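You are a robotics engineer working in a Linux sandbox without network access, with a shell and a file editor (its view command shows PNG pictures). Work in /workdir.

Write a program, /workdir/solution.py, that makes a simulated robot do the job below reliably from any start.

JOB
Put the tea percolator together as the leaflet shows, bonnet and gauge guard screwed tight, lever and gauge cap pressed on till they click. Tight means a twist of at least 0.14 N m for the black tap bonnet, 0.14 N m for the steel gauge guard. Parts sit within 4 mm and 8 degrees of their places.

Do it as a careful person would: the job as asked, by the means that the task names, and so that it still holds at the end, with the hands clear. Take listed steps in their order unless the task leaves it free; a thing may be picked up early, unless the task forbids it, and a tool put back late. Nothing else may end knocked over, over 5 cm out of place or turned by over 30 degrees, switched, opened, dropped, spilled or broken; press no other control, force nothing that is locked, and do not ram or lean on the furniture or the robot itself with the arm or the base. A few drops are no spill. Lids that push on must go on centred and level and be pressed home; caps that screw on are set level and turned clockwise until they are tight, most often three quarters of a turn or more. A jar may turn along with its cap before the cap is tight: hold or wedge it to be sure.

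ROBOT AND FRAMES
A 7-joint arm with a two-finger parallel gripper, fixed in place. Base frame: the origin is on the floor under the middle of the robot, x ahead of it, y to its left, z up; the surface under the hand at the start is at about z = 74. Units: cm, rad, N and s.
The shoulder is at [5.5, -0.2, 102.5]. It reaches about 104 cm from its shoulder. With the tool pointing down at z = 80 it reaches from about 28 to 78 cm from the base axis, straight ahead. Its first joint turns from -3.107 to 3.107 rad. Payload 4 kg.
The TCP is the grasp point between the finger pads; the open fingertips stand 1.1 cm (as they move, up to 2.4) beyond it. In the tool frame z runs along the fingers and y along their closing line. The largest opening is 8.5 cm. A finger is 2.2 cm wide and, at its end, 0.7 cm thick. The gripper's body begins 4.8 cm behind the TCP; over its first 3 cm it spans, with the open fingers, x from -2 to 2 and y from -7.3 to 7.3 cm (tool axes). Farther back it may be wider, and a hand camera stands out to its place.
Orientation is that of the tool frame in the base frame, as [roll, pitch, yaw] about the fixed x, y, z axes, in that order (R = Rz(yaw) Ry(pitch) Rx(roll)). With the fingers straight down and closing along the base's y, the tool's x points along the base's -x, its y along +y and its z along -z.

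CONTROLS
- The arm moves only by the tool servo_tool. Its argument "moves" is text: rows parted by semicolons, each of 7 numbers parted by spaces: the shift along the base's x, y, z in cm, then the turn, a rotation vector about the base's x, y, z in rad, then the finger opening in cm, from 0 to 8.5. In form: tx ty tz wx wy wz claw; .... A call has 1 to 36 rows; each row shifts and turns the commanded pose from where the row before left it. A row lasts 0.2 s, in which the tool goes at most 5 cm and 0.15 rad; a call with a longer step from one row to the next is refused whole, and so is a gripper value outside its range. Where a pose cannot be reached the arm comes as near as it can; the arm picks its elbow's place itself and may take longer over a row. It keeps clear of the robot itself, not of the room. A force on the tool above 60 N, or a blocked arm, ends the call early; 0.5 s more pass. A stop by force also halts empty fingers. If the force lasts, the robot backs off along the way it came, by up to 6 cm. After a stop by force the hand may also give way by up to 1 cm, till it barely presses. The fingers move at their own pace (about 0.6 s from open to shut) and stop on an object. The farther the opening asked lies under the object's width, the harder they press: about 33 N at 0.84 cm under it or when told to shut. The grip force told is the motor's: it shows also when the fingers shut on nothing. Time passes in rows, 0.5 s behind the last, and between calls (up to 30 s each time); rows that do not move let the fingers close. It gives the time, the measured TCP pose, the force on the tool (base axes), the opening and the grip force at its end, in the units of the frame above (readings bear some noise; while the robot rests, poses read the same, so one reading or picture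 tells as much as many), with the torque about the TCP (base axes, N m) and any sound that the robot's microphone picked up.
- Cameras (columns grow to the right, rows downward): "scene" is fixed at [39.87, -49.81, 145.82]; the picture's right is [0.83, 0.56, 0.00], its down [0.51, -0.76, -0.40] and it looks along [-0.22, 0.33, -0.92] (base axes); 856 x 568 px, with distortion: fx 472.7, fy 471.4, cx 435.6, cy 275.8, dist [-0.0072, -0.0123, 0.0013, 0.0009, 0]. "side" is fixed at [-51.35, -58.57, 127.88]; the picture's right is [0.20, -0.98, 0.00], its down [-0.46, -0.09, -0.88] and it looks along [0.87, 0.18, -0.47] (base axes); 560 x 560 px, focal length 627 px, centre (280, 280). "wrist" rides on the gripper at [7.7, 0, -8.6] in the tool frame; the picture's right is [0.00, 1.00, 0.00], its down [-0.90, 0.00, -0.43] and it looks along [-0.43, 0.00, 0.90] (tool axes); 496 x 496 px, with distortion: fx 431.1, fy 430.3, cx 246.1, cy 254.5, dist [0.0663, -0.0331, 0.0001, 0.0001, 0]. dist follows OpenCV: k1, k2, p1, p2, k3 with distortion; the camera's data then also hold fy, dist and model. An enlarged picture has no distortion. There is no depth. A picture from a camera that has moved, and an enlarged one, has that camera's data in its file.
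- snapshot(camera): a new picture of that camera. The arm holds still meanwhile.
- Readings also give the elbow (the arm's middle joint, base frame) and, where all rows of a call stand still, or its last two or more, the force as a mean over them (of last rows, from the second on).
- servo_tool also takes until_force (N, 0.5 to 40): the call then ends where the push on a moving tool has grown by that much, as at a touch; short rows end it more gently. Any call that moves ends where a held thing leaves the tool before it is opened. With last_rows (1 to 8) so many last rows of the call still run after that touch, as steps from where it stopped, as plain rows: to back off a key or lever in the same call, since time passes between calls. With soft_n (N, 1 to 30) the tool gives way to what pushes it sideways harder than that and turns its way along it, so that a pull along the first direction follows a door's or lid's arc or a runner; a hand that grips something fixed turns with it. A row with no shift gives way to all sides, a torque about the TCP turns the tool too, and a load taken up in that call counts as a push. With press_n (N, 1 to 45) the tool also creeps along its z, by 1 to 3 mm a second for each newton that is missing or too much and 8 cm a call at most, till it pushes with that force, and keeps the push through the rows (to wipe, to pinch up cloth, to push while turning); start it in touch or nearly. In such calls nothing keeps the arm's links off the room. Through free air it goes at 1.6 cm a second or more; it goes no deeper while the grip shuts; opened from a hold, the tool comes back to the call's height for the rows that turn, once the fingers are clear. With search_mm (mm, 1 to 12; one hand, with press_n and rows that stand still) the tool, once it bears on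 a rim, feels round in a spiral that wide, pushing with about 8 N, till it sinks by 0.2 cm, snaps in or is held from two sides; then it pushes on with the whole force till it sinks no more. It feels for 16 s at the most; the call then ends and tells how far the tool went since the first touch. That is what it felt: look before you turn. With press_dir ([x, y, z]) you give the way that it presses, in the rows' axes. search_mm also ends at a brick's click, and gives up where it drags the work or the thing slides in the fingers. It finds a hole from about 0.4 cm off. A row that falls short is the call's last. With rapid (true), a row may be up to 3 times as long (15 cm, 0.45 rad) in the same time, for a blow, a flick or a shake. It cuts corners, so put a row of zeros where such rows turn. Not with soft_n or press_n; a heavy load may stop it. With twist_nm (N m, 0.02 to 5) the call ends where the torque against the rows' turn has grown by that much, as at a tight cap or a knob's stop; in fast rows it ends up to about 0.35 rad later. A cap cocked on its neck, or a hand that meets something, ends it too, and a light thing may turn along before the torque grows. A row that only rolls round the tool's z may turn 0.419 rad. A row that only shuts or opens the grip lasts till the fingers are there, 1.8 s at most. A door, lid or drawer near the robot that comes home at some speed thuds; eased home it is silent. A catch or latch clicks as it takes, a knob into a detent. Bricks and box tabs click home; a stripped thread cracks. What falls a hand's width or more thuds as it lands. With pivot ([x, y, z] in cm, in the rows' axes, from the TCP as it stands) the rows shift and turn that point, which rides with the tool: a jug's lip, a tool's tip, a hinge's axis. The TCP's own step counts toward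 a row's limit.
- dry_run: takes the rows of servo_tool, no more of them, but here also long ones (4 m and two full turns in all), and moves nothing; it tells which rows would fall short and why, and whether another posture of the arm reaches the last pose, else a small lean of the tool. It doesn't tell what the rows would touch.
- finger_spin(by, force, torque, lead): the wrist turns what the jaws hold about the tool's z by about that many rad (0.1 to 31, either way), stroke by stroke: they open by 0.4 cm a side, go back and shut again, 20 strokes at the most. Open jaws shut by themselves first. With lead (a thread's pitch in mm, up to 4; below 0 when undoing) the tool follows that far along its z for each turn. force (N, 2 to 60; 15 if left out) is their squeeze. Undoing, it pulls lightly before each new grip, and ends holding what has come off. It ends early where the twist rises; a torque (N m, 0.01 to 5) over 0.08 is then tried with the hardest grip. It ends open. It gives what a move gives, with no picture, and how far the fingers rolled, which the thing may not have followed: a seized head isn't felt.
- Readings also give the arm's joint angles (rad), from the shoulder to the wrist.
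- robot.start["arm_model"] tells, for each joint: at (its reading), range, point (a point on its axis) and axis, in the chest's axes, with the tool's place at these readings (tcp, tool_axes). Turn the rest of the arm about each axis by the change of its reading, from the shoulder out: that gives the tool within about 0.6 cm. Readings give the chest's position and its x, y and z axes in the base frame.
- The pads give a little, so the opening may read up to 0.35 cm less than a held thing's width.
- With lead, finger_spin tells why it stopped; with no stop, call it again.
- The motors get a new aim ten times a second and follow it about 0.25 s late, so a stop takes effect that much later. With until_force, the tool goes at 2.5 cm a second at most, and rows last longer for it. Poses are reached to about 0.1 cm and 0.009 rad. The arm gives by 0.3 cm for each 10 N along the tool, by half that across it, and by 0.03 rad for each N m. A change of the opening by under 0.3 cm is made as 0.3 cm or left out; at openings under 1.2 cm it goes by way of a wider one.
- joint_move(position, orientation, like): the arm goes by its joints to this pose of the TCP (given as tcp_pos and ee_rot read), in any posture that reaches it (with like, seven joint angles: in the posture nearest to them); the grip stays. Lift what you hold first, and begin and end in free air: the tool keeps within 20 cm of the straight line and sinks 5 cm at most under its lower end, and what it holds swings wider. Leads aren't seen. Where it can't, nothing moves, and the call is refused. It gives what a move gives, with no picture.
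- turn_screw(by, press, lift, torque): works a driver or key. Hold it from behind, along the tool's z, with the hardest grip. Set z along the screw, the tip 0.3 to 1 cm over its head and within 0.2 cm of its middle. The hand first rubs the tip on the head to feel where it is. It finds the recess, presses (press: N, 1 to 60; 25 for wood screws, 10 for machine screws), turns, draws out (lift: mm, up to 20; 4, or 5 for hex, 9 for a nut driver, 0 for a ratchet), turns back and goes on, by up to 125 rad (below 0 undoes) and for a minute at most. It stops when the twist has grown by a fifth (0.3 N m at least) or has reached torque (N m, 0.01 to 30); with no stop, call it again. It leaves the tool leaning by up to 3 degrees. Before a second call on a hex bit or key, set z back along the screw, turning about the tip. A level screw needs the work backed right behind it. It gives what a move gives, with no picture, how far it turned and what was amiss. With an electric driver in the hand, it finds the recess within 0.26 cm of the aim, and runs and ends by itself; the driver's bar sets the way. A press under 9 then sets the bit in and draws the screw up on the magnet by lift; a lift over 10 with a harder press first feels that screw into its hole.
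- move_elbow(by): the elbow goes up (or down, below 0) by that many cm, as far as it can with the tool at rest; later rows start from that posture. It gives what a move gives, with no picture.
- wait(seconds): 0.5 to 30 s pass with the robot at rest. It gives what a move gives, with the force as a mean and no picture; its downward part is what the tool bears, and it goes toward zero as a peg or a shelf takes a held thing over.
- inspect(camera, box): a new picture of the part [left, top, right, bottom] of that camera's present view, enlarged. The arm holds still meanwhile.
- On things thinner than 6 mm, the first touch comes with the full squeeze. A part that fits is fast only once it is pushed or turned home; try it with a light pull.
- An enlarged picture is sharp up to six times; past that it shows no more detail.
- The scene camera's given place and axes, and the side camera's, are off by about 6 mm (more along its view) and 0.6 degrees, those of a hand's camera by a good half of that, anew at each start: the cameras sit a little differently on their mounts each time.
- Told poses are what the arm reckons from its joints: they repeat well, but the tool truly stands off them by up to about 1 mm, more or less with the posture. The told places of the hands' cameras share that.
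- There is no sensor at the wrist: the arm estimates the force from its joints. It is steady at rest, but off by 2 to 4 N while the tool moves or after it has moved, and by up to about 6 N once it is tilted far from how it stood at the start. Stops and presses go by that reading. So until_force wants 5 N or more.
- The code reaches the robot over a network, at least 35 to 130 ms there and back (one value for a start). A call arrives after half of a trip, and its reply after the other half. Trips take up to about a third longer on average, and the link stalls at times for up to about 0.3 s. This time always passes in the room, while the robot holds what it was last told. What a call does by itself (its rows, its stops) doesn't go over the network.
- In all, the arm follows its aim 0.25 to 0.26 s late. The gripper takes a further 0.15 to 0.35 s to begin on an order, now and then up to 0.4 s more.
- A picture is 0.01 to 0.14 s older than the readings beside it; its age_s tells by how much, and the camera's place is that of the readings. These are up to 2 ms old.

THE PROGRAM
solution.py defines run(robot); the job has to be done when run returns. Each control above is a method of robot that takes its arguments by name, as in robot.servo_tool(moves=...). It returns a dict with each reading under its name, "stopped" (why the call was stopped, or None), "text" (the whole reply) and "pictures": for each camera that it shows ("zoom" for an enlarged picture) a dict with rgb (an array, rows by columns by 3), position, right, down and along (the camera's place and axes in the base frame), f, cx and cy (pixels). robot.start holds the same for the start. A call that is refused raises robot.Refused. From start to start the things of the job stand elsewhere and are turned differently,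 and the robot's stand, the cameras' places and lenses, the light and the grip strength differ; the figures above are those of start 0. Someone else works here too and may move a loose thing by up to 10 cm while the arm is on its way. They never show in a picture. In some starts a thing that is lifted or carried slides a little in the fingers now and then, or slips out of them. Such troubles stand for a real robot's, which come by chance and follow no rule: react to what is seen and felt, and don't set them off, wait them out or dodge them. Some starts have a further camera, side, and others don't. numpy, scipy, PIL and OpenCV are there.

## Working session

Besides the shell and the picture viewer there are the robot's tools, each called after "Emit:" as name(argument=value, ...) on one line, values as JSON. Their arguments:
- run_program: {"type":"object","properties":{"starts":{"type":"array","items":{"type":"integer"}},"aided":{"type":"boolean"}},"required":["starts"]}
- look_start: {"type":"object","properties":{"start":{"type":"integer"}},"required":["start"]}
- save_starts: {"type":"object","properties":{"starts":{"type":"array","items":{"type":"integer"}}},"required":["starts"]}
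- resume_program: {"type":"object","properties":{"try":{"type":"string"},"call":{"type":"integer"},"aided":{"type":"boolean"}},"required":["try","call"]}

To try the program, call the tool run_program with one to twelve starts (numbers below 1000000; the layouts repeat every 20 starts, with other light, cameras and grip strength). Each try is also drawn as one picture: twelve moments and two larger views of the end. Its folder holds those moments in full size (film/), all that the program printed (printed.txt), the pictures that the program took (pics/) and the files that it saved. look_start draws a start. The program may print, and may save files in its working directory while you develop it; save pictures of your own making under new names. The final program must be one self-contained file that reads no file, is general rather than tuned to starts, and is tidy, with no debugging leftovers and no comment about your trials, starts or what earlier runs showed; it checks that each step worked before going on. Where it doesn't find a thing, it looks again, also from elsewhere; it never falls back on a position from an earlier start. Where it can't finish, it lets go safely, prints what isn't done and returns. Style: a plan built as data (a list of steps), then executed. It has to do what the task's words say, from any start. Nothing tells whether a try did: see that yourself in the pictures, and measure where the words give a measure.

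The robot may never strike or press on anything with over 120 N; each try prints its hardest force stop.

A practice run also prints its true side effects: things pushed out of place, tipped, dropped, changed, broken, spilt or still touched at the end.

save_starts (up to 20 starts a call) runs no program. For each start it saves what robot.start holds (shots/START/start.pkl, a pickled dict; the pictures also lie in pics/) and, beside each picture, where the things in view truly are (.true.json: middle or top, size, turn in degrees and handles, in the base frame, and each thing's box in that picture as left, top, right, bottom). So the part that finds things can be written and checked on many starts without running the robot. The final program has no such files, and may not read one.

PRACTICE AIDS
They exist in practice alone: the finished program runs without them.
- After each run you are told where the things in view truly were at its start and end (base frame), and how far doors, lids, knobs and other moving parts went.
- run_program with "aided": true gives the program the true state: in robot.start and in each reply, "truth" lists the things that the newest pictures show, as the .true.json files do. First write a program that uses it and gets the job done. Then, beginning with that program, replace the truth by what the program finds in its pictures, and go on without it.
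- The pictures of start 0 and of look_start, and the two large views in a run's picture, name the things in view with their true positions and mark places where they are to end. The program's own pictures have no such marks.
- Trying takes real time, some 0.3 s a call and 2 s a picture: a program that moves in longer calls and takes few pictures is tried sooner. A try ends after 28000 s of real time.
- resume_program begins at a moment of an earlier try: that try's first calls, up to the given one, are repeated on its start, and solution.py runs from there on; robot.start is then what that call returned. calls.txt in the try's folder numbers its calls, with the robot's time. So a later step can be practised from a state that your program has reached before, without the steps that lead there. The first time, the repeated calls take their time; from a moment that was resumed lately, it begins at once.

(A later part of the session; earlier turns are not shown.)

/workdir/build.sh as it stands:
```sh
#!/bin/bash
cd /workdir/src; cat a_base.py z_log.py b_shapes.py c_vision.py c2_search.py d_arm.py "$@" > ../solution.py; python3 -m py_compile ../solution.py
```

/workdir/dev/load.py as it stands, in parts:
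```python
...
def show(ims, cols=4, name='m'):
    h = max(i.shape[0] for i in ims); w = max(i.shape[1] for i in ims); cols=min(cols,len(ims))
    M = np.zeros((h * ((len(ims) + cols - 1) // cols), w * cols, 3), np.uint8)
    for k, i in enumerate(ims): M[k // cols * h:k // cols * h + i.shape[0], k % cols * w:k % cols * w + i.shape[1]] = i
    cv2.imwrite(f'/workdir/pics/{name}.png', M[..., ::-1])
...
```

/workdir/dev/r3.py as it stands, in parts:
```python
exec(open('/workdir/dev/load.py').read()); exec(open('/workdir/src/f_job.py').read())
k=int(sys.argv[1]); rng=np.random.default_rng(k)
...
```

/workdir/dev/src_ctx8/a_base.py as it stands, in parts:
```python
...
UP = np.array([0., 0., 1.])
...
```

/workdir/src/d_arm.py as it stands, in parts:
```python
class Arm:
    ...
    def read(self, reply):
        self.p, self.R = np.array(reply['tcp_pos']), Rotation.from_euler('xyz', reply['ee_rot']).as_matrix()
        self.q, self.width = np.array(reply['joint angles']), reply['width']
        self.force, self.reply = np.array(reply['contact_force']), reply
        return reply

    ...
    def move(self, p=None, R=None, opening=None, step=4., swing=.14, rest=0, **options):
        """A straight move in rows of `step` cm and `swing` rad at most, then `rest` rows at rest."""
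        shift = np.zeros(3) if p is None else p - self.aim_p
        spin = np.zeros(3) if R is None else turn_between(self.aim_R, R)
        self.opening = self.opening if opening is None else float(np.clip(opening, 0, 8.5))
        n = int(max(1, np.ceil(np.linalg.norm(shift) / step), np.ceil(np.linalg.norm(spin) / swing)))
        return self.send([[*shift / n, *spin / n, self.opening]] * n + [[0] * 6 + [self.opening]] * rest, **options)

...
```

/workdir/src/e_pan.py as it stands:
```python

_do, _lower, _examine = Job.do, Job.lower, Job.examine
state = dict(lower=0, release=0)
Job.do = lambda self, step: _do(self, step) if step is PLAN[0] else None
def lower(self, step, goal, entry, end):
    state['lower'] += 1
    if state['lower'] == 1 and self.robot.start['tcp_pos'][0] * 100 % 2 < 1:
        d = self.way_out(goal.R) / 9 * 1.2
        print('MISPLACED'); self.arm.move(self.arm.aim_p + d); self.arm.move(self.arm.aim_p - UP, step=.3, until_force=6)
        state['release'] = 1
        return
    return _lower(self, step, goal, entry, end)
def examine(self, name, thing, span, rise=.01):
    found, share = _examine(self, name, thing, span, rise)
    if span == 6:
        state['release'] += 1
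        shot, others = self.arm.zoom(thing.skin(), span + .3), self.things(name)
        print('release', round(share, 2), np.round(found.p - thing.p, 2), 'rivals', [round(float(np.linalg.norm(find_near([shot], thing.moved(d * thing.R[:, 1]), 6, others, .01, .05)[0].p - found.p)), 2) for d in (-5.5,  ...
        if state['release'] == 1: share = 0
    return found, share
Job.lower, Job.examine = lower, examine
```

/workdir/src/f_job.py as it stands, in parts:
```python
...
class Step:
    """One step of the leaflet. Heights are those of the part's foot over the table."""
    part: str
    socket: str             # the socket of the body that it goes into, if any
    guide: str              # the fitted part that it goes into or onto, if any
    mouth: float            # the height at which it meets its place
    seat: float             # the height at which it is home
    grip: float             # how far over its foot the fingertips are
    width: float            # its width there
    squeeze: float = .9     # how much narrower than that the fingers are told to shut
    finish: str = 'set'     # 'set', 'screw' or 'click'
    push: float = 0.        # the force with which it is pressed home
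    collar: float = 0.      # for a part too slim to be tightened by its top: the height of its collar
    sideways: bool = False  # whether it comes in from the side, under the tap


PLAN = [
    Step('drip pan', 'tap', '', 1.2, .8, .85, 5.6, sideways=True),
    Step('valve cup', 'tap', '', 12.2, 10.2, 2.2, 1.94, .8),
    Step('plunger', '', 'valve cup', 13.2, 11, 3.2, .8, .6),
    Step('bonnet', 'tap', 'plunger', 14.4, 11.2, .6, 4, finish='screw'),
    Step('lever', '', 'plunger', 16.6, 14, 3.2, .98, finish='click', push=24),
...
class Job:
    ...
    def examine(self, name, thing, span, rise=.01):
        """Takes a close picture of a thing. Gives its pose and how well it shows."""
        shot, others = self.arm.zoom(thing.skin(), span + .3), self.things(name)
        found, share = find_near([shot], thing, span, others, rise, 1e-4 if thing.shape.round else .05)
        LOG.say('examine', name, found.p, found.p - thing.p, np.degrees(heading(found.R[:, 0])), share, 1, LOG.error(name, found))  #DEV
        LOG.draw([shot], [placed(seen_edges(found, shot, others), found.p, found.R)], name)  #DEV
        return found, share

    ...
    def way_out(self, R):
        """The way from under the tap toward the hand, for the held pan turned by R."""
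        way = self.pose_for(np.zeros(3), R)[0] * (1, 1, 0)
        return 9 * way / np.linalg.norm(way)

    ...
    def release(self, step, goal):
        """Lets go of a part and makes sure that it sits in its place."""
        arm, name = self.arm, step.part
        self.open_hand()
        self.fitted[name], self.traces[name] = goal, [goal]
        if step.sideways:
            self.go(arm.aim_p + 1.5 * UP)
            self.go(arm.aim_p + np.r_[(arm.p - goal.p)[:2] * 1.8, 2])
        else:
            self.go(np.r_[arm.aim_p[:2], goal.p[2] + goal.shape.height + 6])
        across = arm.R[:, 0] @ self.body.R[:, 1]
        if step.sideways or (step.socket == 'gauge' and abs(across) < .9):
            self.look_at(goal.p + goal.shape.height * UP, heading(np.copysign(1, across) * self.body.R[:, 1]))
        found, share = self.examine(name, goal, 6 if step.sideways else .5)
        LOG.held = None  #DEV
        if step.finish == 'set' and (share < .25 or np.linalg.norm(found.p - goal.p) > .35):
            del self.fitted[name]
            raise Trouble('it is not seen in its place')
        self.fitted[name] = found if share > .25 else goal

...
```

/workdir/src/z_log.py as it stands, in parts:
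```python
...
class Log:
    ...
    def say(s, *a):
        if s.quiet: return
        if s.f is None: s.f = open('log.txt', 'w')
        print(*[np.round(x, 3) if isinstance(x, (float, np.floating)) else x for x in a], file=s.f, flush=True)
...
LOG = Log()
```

```bash
cd /workdir; cat dev/load.py; for d in runs/047_*; do echo == $d; cat $d/printed.txt | head -12; grep -E 'examine|TROUBLE|STEP' $d/log.txt | cut -c1-200; done; ls runs/047_start214 | head -80
```

```text
import os, json, glob, sys
for f in ('a_base','z_log','b_shapes','c_vision','c2_search','d_arm'):
    exec(open(f'/workdir/src/{f}.py').read())
LOG.quiet=True
def show(ims, cols=4, name='m'):
    h = max(i.shape[0] for i in ims); w = max(i.shape[1] for i in ims); cols=min(cols,len(ims))
    M = np.zeros((h * ((len(ims) + cols - 1) // cols), w * cols, 3), np.uint8)
    for k, i in enumerate(ims): M[k // cols * h:k // cols * h + i.shape[0], k % cols * w:k % cols * w + i.shape[1]] = i
    cv2.imwrite(f'/workdir/pics/{name}.png', M[..., ::-1])
def draw(shot, E, scale=1, gamma=.7, rad=7):
    im = (255 * (np.clip(shot.rgb,0,255) / 255) ** gamma).astype(np.uint8); im = cv2.resize(im, None, fx=scale, fy=scale, interpolation=cv2.INTER_CUBIC)
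    if len(E):
      for u in (shot.pixels(E[:, :3]) + .5) * scale - .5:
        if np.abs(u).max() < 5000: cv2.circle(im, tuple(np.round(u * 8).astype(int)), rad, (0, 255, 0), -1, cv2.LINE_AA, 3)
    return im
def truth(k):
    T={}
    for f in glob.glob(f'/workdir/shots/{k%20}/pics/*.true.json'):
        for t in json.load(open(f))['things']: T[t['name'].split()[-1]]=t
    return T
def true_body(k):
    t=truth(k)['percolator']; R=turn(np.radians(t['yaw']+270)*UP); return Thing(BODY,np.r_[t['centre'][:2],74]-R[:,0]*6.75,R)
def panos(run):
    S=pickle.load(open(f'/workdir/runs/{run}/shots.pkl','rb')); out=[]
    for s in S:
        if 'position' in s: continue
        sh=Shot(dict(s,rgb=cv2.imread(f"/workdir/runs/{run}/pano{s['n']:03d}.jpg")[...,::-1]),s['eye'],s['axes']); sh.hand=s['hand']; sh.truth={k.split()[-1]:v for k,v in s['truth'].items()}; sh.n=s['n']; out.append(sh)
    return out
def zooms(run):
    S=pickle.load(open(f'/workdir/runs/{run}/shots.pkl','rb')); out={}
    for s in S:
        f=glob.glob(f"/workdir/runs/{run}/z{s['n']:03d}.jpg")+glob.glob(f"/workdir/runs/{run}/pics/{s['n']:03d}_*.png")
        if 'position' in s and f: out[s['n']]=(s,f[0])
    return out
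def get(Z,n):
    s,f=Z[n]; sh=Shot(dict(s,rgb=cv2.imread(f)[...,::-1]),s['eye'],s['axes']); sh.hand=s['hand']; sh.truth={k.split()[-1]:v for k,v in s['truth'].items()}; sh.n=n; return sh
== runs/047_start135
MISPLACED
release 0.72 [-0.78 -0.67  0.  ] rivals [1.15, 0.9, 0.62, 0.03, 0.03, 0.9, 1.15, 0.9]
drip pan: it is not seen in its place; trying again
release 0.89 [ 0.07  0.02 -0.  ] rivals [2.8, 1.85, 1.85, 1.83, 0.15, 0.15, 2.14, 4.19]
real 148 calls 124 q3 0.80 jumps 0 valve cup [-26.27  18.81  -9.8 ] tilt 0 yaw 0 age 0; plunger [ -1.24  19.09 -10.6 ] tilt 0 yaw 0 age 0; bonnet [-25.57  
STEP drip pan 0 real 8.982
examine drip pan [ 17.745 -51.644  74.388] [ 0.022 -0.002 -0.012] 133.376 0.914 1 err [ 0.04  0.06 -0.01] tilt 0
examine drip pan [ 17.727 -51.648  74.373] [-0.018 -0.004 -0.016] 133.406 0.853 1 err [ 0.03  0.05 -0.03] tilt 0
examine drip pan [ 22.211 -25.05   74.803] [-0.779 -0.673  0.003] 134.482 0.721 1 err [ 0.01  0.05 -0.3 ] tilt 3
TROUBLE it is not seen in its place # 71
STEP drip pan 1 real 98.537
examine drip pan [ 22.173 -25.121  75.133] [-0.015 -0.091 -0.005] 134.762 0.79 1 err [-0.03 -0.02  0.03] tilt 3
examine drip pan [ 22.185 -25.085  75.248] [0.012 0.036 0.115] 135.128 0.865 1 err [-0.02  0.01  0.15] tilt 3
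examine drip pan [ 23.052 -24.366  74.798] [ 0.065  0.018 -0.002] 134.888 0.894 1 err [-0.05  0.03 -0.  ] tilt 0
== runs/047_start202
MISPLACED
release 0.8 [-0.91 -0.81  0.  ] rivals [0.61, 0.78, 0.01, 0.01, 0.01, 0.5, 0.5, 0.5]
drip pan: it is not seen in its place; trying again
drip pan: it has slipped out; trying again
DROPPED drip pan [ 32.5 -30.7  81. ] [] # 107
release 0.88 [ 0.03 -0.02 -0.  ] rivals [1.83, 1.83, 1.83, 1.83, 0.0, 1.7, 1.83, 1.82]
real 198 calls 156 q3 0.56 jumps 0 valve cup [-23.7   18.44  -9.8 ] tilt 0 yaw 0 age 0; plunger [  1.35  18.12 -10.6 ] tilt 0 yaw 0 age 0; bonnet [-22.82  
STEP drip pan 0 real 5.597
examine drip pan [ 25.078 -58.328  74.391] [-0.152 -0.168 -0.009] 134.927 0.951 1 err [-0.02 -0.03 -0.01] tilt 0
examine drip pan [ 25.044 -58.343  74.287] [-0.034 -0.014 -0.105] 135.021 0.859 1 err [-0.06 -0.04 -0.11] tilt 0
examine drip pan [ 29.574 -33.769  74.803] [-0.911 -0.812  0.003] 137.203 0.799 1 err [-0.03  0.13 -0.3 ] tilt 3
TROUBLE it is not seen in its place # 69
STEP drip pan 1 real 112.707
examine drip pan [ 29.546 -33.938  74.936] [-0.144 -0.339  0.013] 137.699 0.592 1 err [-0.05 -0.04 -0.16] tilt 3
examine drip pan [ 29.617 -33.915  75.197] [0.071 0.023 0.261] 136.675 0.727 1 err [ 0.02 -0.02  0.1 ] tilt 3
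TROUBLE it has slipped out # 106
STEP drip pan 2 real 154.677
examine drip pan [ 29.702 -33.884  75.055] [-0.007 -0.046  0.01 ] 137.464 0.808 1 err [-0.06  0.05 -0.05] tilt 3
examine drip pan [ 29.931 -33.672  74.947] [ 0.229  0.212 -0.108] 137.517 0.403 1 err [ 0.17  0.26 -0.15] tilt 3
examine drip pan [ 30.507 -32.985  74.799] [ 0.025 -0.019 -0.001] 136.61 0.879 1 err [ 0.01  0.01 -0.  ] tilt 0
== runs/047_start206
MISPLACED
release 0.78 [-0.18 -1.07  0.  ] rivals [0.8, 0.81, 0.91, 0.91, 0.02, 0.02, 0.91, 5.86]
drip pan: it is not seen in its place; trying again
release 0.68 [ 0.05 -0.23 -0.  ] rivals [5.8, 1.92, 0.07, 0.19, 0.07, 1.92, 1.92, 1.92]
real 169 calls 124 q3 2.35 jumps 0 valve cup [-26.   18.   -9.8] tilt 0 yaw 0 age 0; plunger [ -1.   19.  -10.6] tilt 0 yaw 0 age 0; bonnet [-25.5  25.5 -1
STEP drip pan 0 real 19.379
examine drip pan [ 44.046 -23.386  74.38 ] [-0.084  0.025 -0.02 ] 0.116 0.941 1 err [ 0.05  0.11 -0.02] tilt 0
examine drip pan [ 44.075 -23.421  74.325] [ 0.029 -0.035 -0.055] 0.127 0.817 1 err [ 0.07  0.08 -0.08] tilt 0
examine drip pan [28.332 -1.988 74.804] [-0.184 -1.071  0.004] -0.27 0.781 1 err [ 0.03  0.11 -0.3 ] tilt 3
TROUBLE it is not seen in its place # 70
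STEP drip pan 1 real 121.222
examine drip pan [28.428 -2.105 74.976] [-0.061 -0.434  0.02 ] 0.1 0.582 1 err [ 0.08  0.01 -0.13] tilt 3
examine drip pan [28.401 -1.987 74.905] [-0.028  0.119 -0.071] -0.307 0.607 1 err [ 0.05  0.13 -0.2 ] tilt 3
examine drip pan [28.596 -1.194 74.797] [ 0.046 -0.229 -0.003] -0.196 0.683 1 err [ 0.1  -0.09 -0.  ] tilt 0
== runs/047_start208
drip pan: it is not between the fingers; trying again
release 0.88 [ 0.01 -0.01 -0.  ] rivals [2.81, 2.84, 0.2, 0.2, 0.02, 0.2, 2.78, 4.39]
drip pan: it is not seen in its place; trying again
real 216 calls 160 q3 1.95 jumps 1 valve cup [-26.06  17.32  -9.8 ] tilt 0 yaw 0 age 0; plunger [ -1.17  18.46 -10.6 ] tilt 0 yaw 0 age 0; bonnet [-25.64  
STEP drip pan 0 real 6.038
examine drip pan [ 15.    -54.458  74.39 ] [-0.015 -0.163 -0.01 ] 135.007 0.945 1 err [-0.   -0.06 -0.01] tilt 0
examine drip pan [ 14.893 -54.731  74.417] [-0.107 -0.273  0.027] 134.789 0.259 1 err [ 2.59 -5.63 -1.08] tilt 26
TROUBLE it is not between the fingers # 54
STEP drip pan 1 real 91.028
examine drip pan [ 12.197 -48.538  74.393] [ 0.042 -0.    -0.007] 134.549 0.775 1 err [ 0.1   0.06 -0.01] tilt 0
examine drip pan [ 12.161 -48.56   74.393] [-0.037 -0.022 -0.   ] 134.515 0.787 1 err [ 0.06  0.04 -0.01] tilt 0
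examine drip pan [ 19.484 -27.914  74.799] [ 0.01  -0.01  -0.001] 134.103 0.884 1 err [ 0.08 -0.01 -0.  ] tilt 0
TROUBLE it is not seen in its place # 130
STEP drip pan 2 real 196.258
== runs/047_start214
MISPLACED
release 0.76 [ 0.11 -1.1   0.  ] rivals [0.77, 0.77, 0.88, 0.29, 0.29, 0.19, 0.89, 6.4]
drip pan: it is not seen in its place; trying again
SLID drip pan [ 0.2  -0.   -0.37] [-0.11 -0.05  0.1 ] 3 # 112
release 0.67 [ 0.06 -0.45 -0.  ] rivals [3.62, 2.18, 2.07, 0.08, 2.08, 2.18, 3.05, 2.08]
drip pan: it is not seen in its place; trying again
real 200 calls 155 q3 2.40 jumps 1 valve cup [-22.48  18.5   -9.8 ] tilt 0 yaw 0 age 0; plunger [  2.53  19.07 -10.6 ] tilt 0 yaw 0 age 0; bonnet [-21.85  
STEP drip pan 0 real 6.305
examine drip pan [ 43.889 -23.537  74.376] [-0.072 -0.17  -0.024] -0.148 0.934 1 err [-0.11 -0.04 -0.02] tilt 0
examine drip pan [ 43.9   -23.583  74.281] [ 0.012 -0.046 -0.095] -0.028 0.926 1 err [-0.1  -0.08 -0.12] tilt 0
examine drip pan [31.847 -1.96  74.803] [ 0.105 -1.102  0.003] -0.057 0.761 1 err [-0.15 -0.06 -0.3 ] tilt 3
TROUBLE it is not seen in its place # 72
STEP drip pan 1 real 121.269
examine drip pan [31.999 -1.973 75.224] [ 0.134 -0.321 -0.018] 0.794 0.713 1 err [-0.   -0.07  0.12] tilt 3
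examine drip pan [31.962 -1.995 75.212] [-0.037 -0.023 -0.011] 0.829 0.762 1 err [-0.04 -0.1   0.11] tilt 3
examine drip pan [31.833 -1.325 74.798] [ 0.065 -0.451 -0.002] 0.124 0.666 1 err [ 0.03 -0.33 -0.  ] tilt 0
TROUBLE it is not seen in its place # 125
STEP drip pan 2 real 177.425
== runs/047_start217
MISPLACED
release 0.73 [ 0.   -1.26  0.  ] rivals [0.89, 1.86, 0.79, 0.04, 0.04, 0.56, 0.85, 6.43]
drip pan: it is not seen in its place; trying again
release 0.82 [ 0.08 -0.45 -0.  ] rivals [3.64, 2.95, 0.26, 0.27, 2.08, 2.1, 3.09, 2.09]
drip pan: it is not seen in its place; trying again
release 0.66 [ 0.01 -0.28 -0.  ] rivals [4.03, 2.29, 0.06, 0.06, 0.06, 1.98, 2.91, 2.94]
real 215 calls 171 q3 1.50 jumps 0 valve cup [-26.   18.   -9.8] tilt 0 yaw 0 age 0; plunger [ -1.   19.  -10.6] tilt 0 yaw 0 age 0; bonnet [-25.5  25.5 -1
STEP drip pan 0 real 5.427
examine drip pan [ 43.944 -28.493  74.381] [ 0.005 -0.107 -0.019] -0.214 0.938 1 err [-0.06  0.01 -0.02] tilt 0
examine drip pan [ 43.971 -28.498  74.345] [ 0.028 -0.005 -0.036] -0.269 0.85 1 err [-0.03  0.   -0.05] tilt 0
examine drip pan [28.532 -7.254 74.802] [ 0.001 -1.262  0.002] 0.106 0.734 1 err [-0.07  0.05 -0.3 ] tilt 3
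TROUBLE it is not seen in its place # 69
STEP drip pan 1 real 119.082
examine drip pan [28.554 -6.951 75.038] [ 0.055 -0.596  0.004] -0.517 0.485 1 err [-0.05  0.35 -0.06] tilt 3
examine drip pan [28.558 -7.24  74.891] [ 0.004 -0.289 -0.147] -0.401 0.77 1 err [-0.04  0.06 -0.21] tilt 3
examine drip pan [28.558 -6.427 74.799] [ 0.083 -0.452 -0.001] -0.229 0.819 1 err [-0.04 -0.13 -0.3 ] tilt 3
TROUBLE it is not seen in its place # 121
STEP drip pan 2 real 177.05
examine drip pan [28.542 -6.29  75.047] [0.019 0.015 0.017] 0.109 0.719 1 err [-0.05  0.06 -0.05] tilt 3
examine drip pan [28.527 -6.317 75.073] [-0.015 -0.027  0.026] 0.167 0.711 1 err [-0.07  0.03 -0.03] tilt 3
examine drip pan [28.476 -6.274 74.799] [ 0.012 -0.283 -0.001] -0.23 0.663 1 err [-0.02 -0.17 -0.  ] tilt 0
calls.txt
film
film.png
log.txt
o006_calib.jpg
o051_drip_pan.jpg
o054_drip_pan.jpg
o060_held.jpg
o071_drip_pan.jpg
o090_close.jpg
o103_drip_pan.jpg
o106_drip_pan.jpg
o112_held.jpg
o124_drip_pan.jpg
o144_close.jpg
pano024.jpg
pano029.jpg
pano034.jpg
pano039.jpg
pics
printed.txt
shots.pkl
solution.py
z002.jpg
z003.jpg
z005.jpg
z006.jpg
z009.jpg
z011.jpg
z014.jpg
z018.jpg
z021.jpg
z022.jpg
z023.jpg
z024.jpg
z026.jpg
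z027.jpg
z028.jpg
z029.jpg
z031.jpg
z032.jpg
z033.jpg
z034.jpg
z036.jpg
z037.jpg
z038.jpg
z039.jpg
z042.jpg
z046.jpg
z049.jpg
z051.jpg
z054.jpg
z060.jpg
z071.jpg
z072.jpg
z079.jpg
z082.jpg
z086.jpg
z090.jpg
z094.jpg
z098.jpg
z101.jpg
z103.jpg
z106.jpg
z112.jpg
z124.jpg
z125.jpg
z133.jpg
z136.jpg
z140.jpg
z144.jpg
z148.jpg
z152.jpg
z155.jpg
```

```bash
cd /workdir; cat > /tmp/p1.py <<'E'
exec(open('/workdir/dev/load.py').read())
ims=[]
for run,ns in (('047_start214',(71,124)),('047_start217',(68,120)),('047_start206',(69,121)),('047_start208',(129,)),('047_start135',(70,))):
    for f in sorted(glob.glob(f'/workdir/runs/{run}/o*_drip_pan.jpg')):
        n=int(os.path.basename(f)[1:4])
        if any(abs(n-k)<=1 for k in ns):
            im=cv2.imread(f)[...,::-1].copy(); cv2.putText(im,f'{run} {n}',(5,20),0,.6,(255,255,0),2); ims.append(im)
show(ims,4)
E
python3 /tmp/p1.py
```

```text
(no output)
```

View /workdir/pics/m.png

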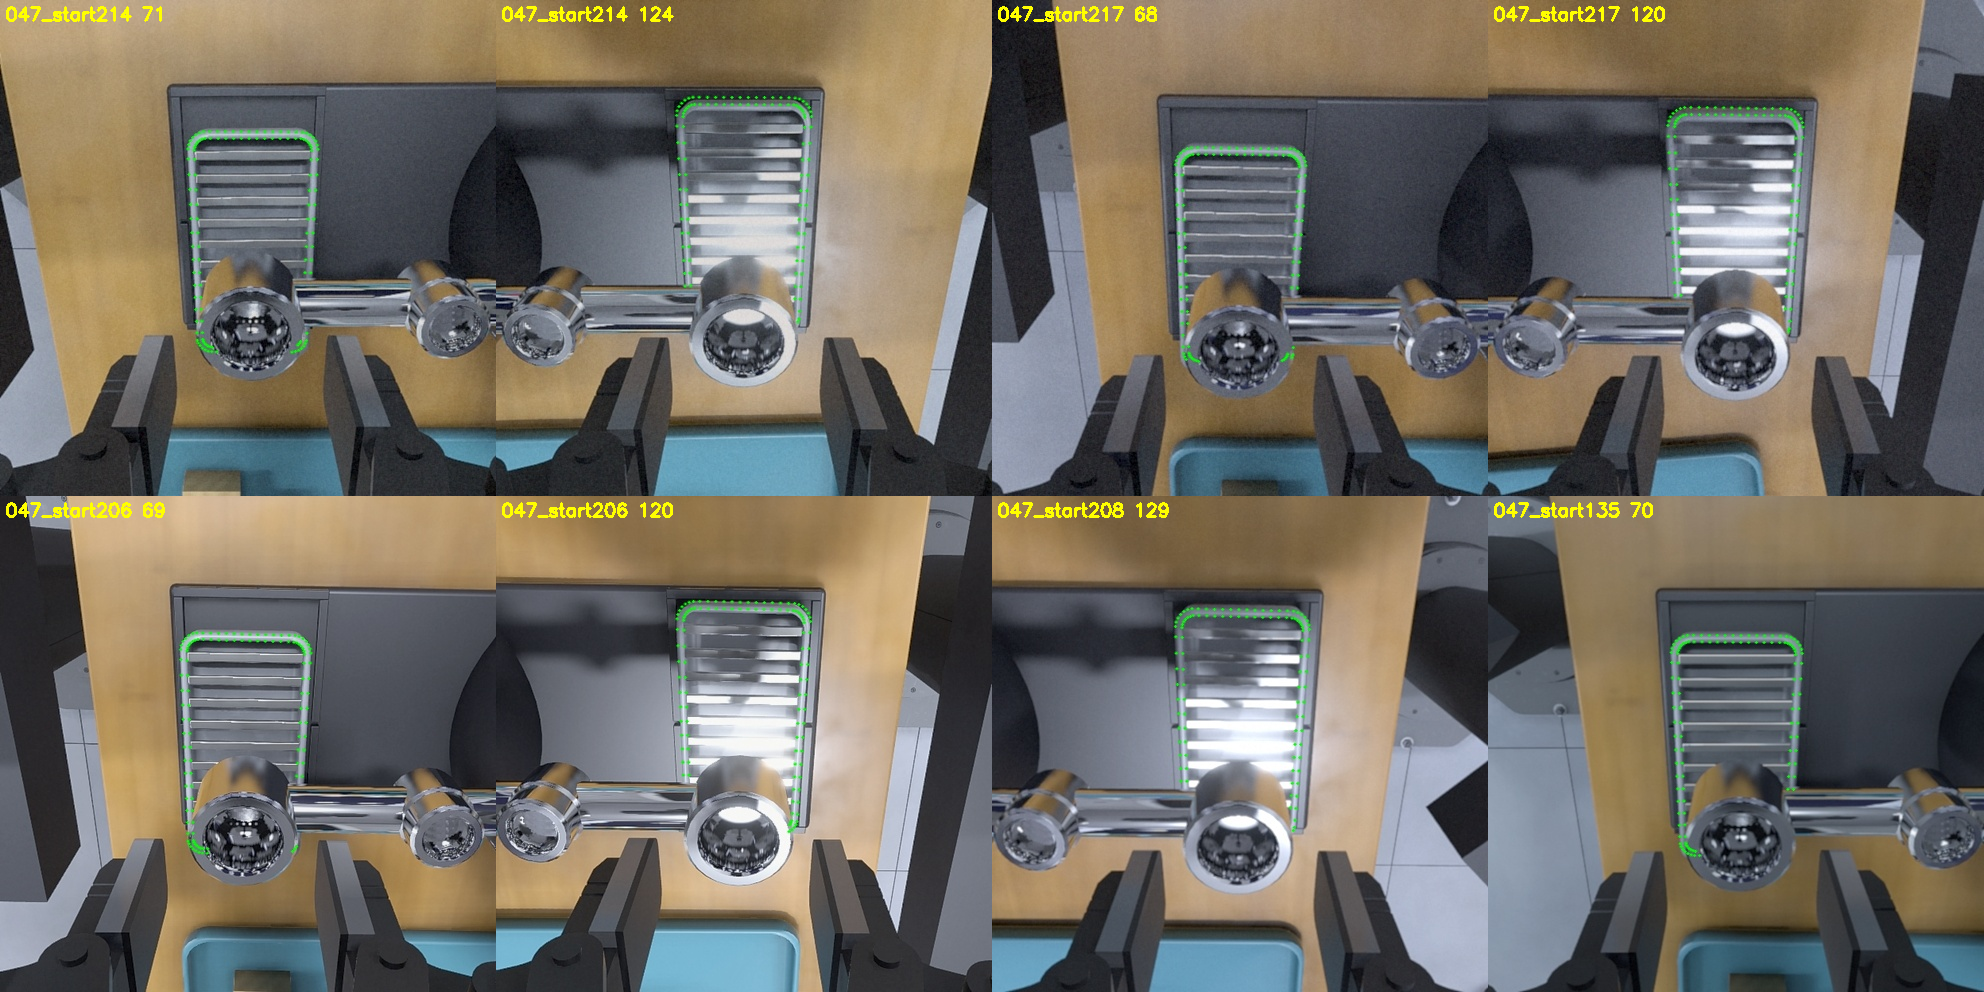

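```bash
cd /workdir; for d in runs/03[4-9]_* runs/04[0-6]_*; do awk -v d=$d '/^STEP valve/{if(!done){print d, last; done=1}} /^examine drip/{last=$0} END{if(!done)print d, last}' $d/log.txt 2>/dev/null; done | sed -E 's/examine drip pan \[[^]]*\]//' | cut -c1-120 | awk 'NF>3' | tail -70
```

```text
runs/034_start60  [-0.034 -0.098  0.001] 135.81 0.925 1 err [ 0.05 -0.06  0.  ] tilt 0
runs/034_start62  [ 0.025 -0.043  0.001] 138.322 0.836 1 err [0.02 0.03 0.  ] tilt 0
runs/034_start63  [-0.001  0.019  0.001] 133.865 0.809 1 err [-0.03  0.05  0.  ] tilt 0
runs/034_start72  [ 0.077 -0.267  0.003] 179.17 0.679 1 err [-0.04  0.05 -0.3 ] tilt 3
runs/037_start61  [-0.051 -0.021 -0.085] -0.05 0.933 1 err [-0.03 -0.08 -0.1 ] tilt 0
runs/037_start64  [0.079 0.128 0.003] 136.571 0.911 1 err [-0.08  0.07  0.01] tilt 0
runs/037_start65  [-0.089  0.167  0.002] 1.003 0.96 1 err [0.05 0.09 0.01] tilt 0
runs/037_start66  [0.017 0.085 0.002] -0.616 0.766 1 err [-0.01  0.02  0.01] tilt 0
runs/037_start67  [0.069 0.087 0.002] 131.945 0.904 1 err [-0.05 -0.1   0.01] tilt 0
runs/037_start68  [ 0.036  0.056 -0.002] 135.118 0.929 1 err [ 0.03 -0.03  0.  ] tilt 0
runs/038_start80  [ 0.062  0.009 -0.   ] 134.569 0.834 1 err [-0.09 -0.03 -0.  ] tilt 0
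runs/038_start81  [ 0.056 -0.071 -0.001] 0.758 0.936 1 err [-0.05 -0.07 -0.  ] tilt 0
runs/038_start82  [-0.034  0.122 -0.   ] 137.985 0.961 1 err [-0.03  0.04 -0.  ] tilt 0
runs/038_start83  [-0.01  -0.021 -0.   ] 134.928 0.91 1 err [ 0.02  0.04 -0.  ] tilt 0
runs/038_start84  [ 0.091 -0.026  0.002] 136.643 0.839 1 err [-0.01  0.    0.  ] tilt 0
runs/038_start85  [-0.017  0.076 -0.002] 0.125 0.906 1 err [-0.11  0.06 -0.  ] tilt 0
runs/038_start86  [ 0.007  0.087 -0.   ] -0.236 0.759 1 err [ 0.1  -0.08 -0.  ] tilt 0
runs/038_start87  [0.139 0.033 0.   ] 131.11 0.902 1 err [0.03 0.03 0.  ] tilt 0
runs/038_start88  [-0.072  0.122 -0.   ] 136.11 0.798 1 err [-0.12  0.07 -0.  ] tilt 0
runs/038_start92  [ 0.114  0.036 -0.001] -2.856 0.826 1 err [ 0.03 -0.01 -0.  ] tilt 0
runs/039_start100  [-0.026  0.056  0.001] 135.195 0.885 1 err [-0.01 -0.03  0.  ] tilt 0
runs/039_start101  [-0.014  0.02   0.004] -0.456 0.921 1 err [-0.03 -0.05  0.  ] tilt 0
runs/039_start103  [0.045 0.048 0.   ] 135.373 0.859 1 err [-0.03  0.01  0.  ] tilt 0
runs/039_start106  [-0.119 -0.044  0.002] 0.389 0.642 1 err [ 0.1  -0.04  0.  ] tilt 0
runs/039_start109  [ 0.031  0.11  -0.002] 134.893 0.986 1 err [-0.05  0.11 -0.  ] tilt 0
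runs/039_start110  [-0.037  0.08   0.001] 135.167 0.829 1 err [-0.11 -0.02  0.  ] tilt 0
runs/039_start111  [0.025 0.033 0.001] 134.602 0.925 1 err [ 0.04 -0.03  0.  ] tilt 0
runs/039_start113  [ 0.098 -0.04   0.003] 137.405 0.887 1 err [0.06 0.03 0.  ] tilt 0
runs/040_start103  [ 0.007 -0.026 -0.   ] 135.457 0.873 1 err [ 0.05  0.03 -0.  ] tilt 0
runs/040_start124  [ 0.045 -0.06  -0.001] 136.65 0.951 1 err [ 0.08  0.07 -0.  ] tilt 0
runs/040_start127  [-0.049  0.002 -0.001] 132.483 0.898 1 err [-0.07  0.   -0.  ] tilt 0
runs/040_start129  [0.048 0.093 0.   ] 135.596 0.92 1 err [ 0.04 -0.    0.  ] tilt 0
runs/040_start134  [0.054 0.049 0.001] 0.643 0.718 1 err [0.04 0.   0.  ] tilt 0
runs/040_start135  [ 0.05   0.025 -0.002] 134.716 0.846 1 err [-0.07  0.06 -0.  ] tilt 0
runs/040_start136  [ 0.006 -0.006 -0.001] 134.592 0.905 1 err [-0.    0.03 -0.  ] tilt 0
runs/040_start137  [ 0.085  0.038 -0.002] -0.275 0.823 1 err [ 0.03  0.05 -0.  ] tilt 0
runs/040_start85  [ 0.08   0.11  -0.002] -0.113 0.959 1 err [-0.1   0.01 -0.  ] tilt 0
runs/040_start86  [ 0.015 -0.025 -0.001] -179.73 0.792 1 err [-0.    0.11 -0.  ] tilt 0
runs/042_start208  [ 0.008 -0.087 -0.001] 134.464 0.926 1 err [-0.03 -0.07 -0.  ] tilt 0
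runs/043_start208  [-0.01  -0.012  0.001] 135.234 0.883 1 err [ 0.05 -0.01  0.  ] tilt 0
runs/044_start208  [-0.004 -0.028  0.   ] 134.913 0.852 1 err [-0.01 -0.02  0.  ] tilt 0
runs/045_start124  [ 0.068 -0.013 -0.001] 136.355 0.923 1 err [-0.02  0.03 -0.  ] tilt 0
runs/045_start129  [ 0.01   0.065 -0.002] 136.124 0.897 1 err [ 0.04 -0.01 -0.  ] tilt 0
runs/045_start135  [-0.027 -0.268 -0.002] 134.183 0.572 1 err [4.28 4.06 0.8 ] tilt 0
runs/045_start205  [ 0.067 -0.051 -0.001] 0.291 0.922 1 err [-0.01 -0.01 -0.  ] tilt 0
runs/045_start208  [ 0.057 -0.032  0.   ] 134.974 0.88 1 err [ 0.03 -0.03  0.  ] tilt 0
runs/045_start210  [ 0.089  0.058 -0.002] 134.639 0.826 1 err [ 0.04 -0.03 -0.  ] tilt 0
runs/045_start211  [ 0.012 -0.075  0.001] 134.755 0.894 1 err [-0.05 -0.01  0.  ] tilt 0
runs/045_start212  [-0.063  0.042  0.001] -1.544 0.878 1 err [0.02 0.02 0.  ] tilt 0
runs/045_start213  [ 0.006 -0.01  -0.002] 137.904 0.786 1 err [ 0.02 -0.04 -0.  ] tilt 0
runs/045_start214  [-0.094 -0.017  0.001] 0.133 0.734 1 err [-0.04 -0.08  0.  ] tilt 0
runs/046_start135  [ 0.045 -0.024 -0.   ] 135.06 0.708 1 err [-0.05 -0.02 -0.  ] tilt 0
runs/046_start205  [ 0.038 -0.058  0.004] -179.894 0.749 1 err [-0.05 -0.03  0.  ] tilt 0
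runs/046_start208  [0.063 0.026 0.004] -45.046 0.725 1 err [0.05 0.03 0.  ] tilt 0
runs/046_start214  [-0.225  0.244  0.018] 0.651 0.347 1 err [-0.4   0.1  -0.38] tilt 0
```

```bash
cd /workdir; python3 - <<'E'
s=open('src/f_job.py').read()
old="""        found, share = self.examine(name, goal, 6 if step.sideways else .5)
        LOG.held = None  #DEV
        if step.finish == 'set' and (share < .25 or np.linalg.norm(found.p - goal.p) > .35):
"""
new="""        found, share = self.examine(name, self.examine(name, goal, 6)[0] if step.sideways else goal, .5)
        LOG.held = None  #DEV
        LOG.say('released', name, np.linalg.norm(found.p - goal.p), share)  #DEV
        if step.finish == 'set' and (share < .25 or np.linalg.norm(found.p - goal.p) > step.play):
"""
assert old in s
s=s.replace(old,new)
old="""    sideways: bool = False  # whether it comes in from the side, under the tap
"""
new="""    play: float = .35       # how far from its seat it may be seen once it is let go
    sideways: bool = False  # whether it comes in from the side, under the tap
"""
s=s.replace(old,new)
s=s.replace("Step('drip pan', 'tap', '', 1.2, .8, .85, 5.6, sideways=True)","Step('drip pan', 'tap', '', 1.2, .8, .85, 5.6, play=.25, sideways=True)")
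open('src/f_job.py','w').write(s)
open('src/e_pan.py','w').write('''
_do, _lower, _examine = Job.do, Job.lower, Job.examine
state = dict(lower=0)
Job.do = lambda self, step: _do(self, step) if step is PLAN[0] else None
def lower(self, step, goal, entry, end):
    state['lower'] += 1
    k = int(abs(self.robot.start['tcp_pos'][0]) * 100) % 6
    if state['lower'] == 1 and k < 5:
        d = self.way_out(goal.R) / 9 * (.4, -.4, 1.1, -1.1, 2.2)[k]
        print('MISPLACED', k); self.arm.move(self.arm.aim_p + d); self.arm.move(self.arm.aim_p - UP, step=.3, until_force=6)
        return
    return _lower(self, step, goal, entry, end)
Job.lower = lower
''')
E
./build.sh f_job.py e_pan.py
```

```text
(no output)
```

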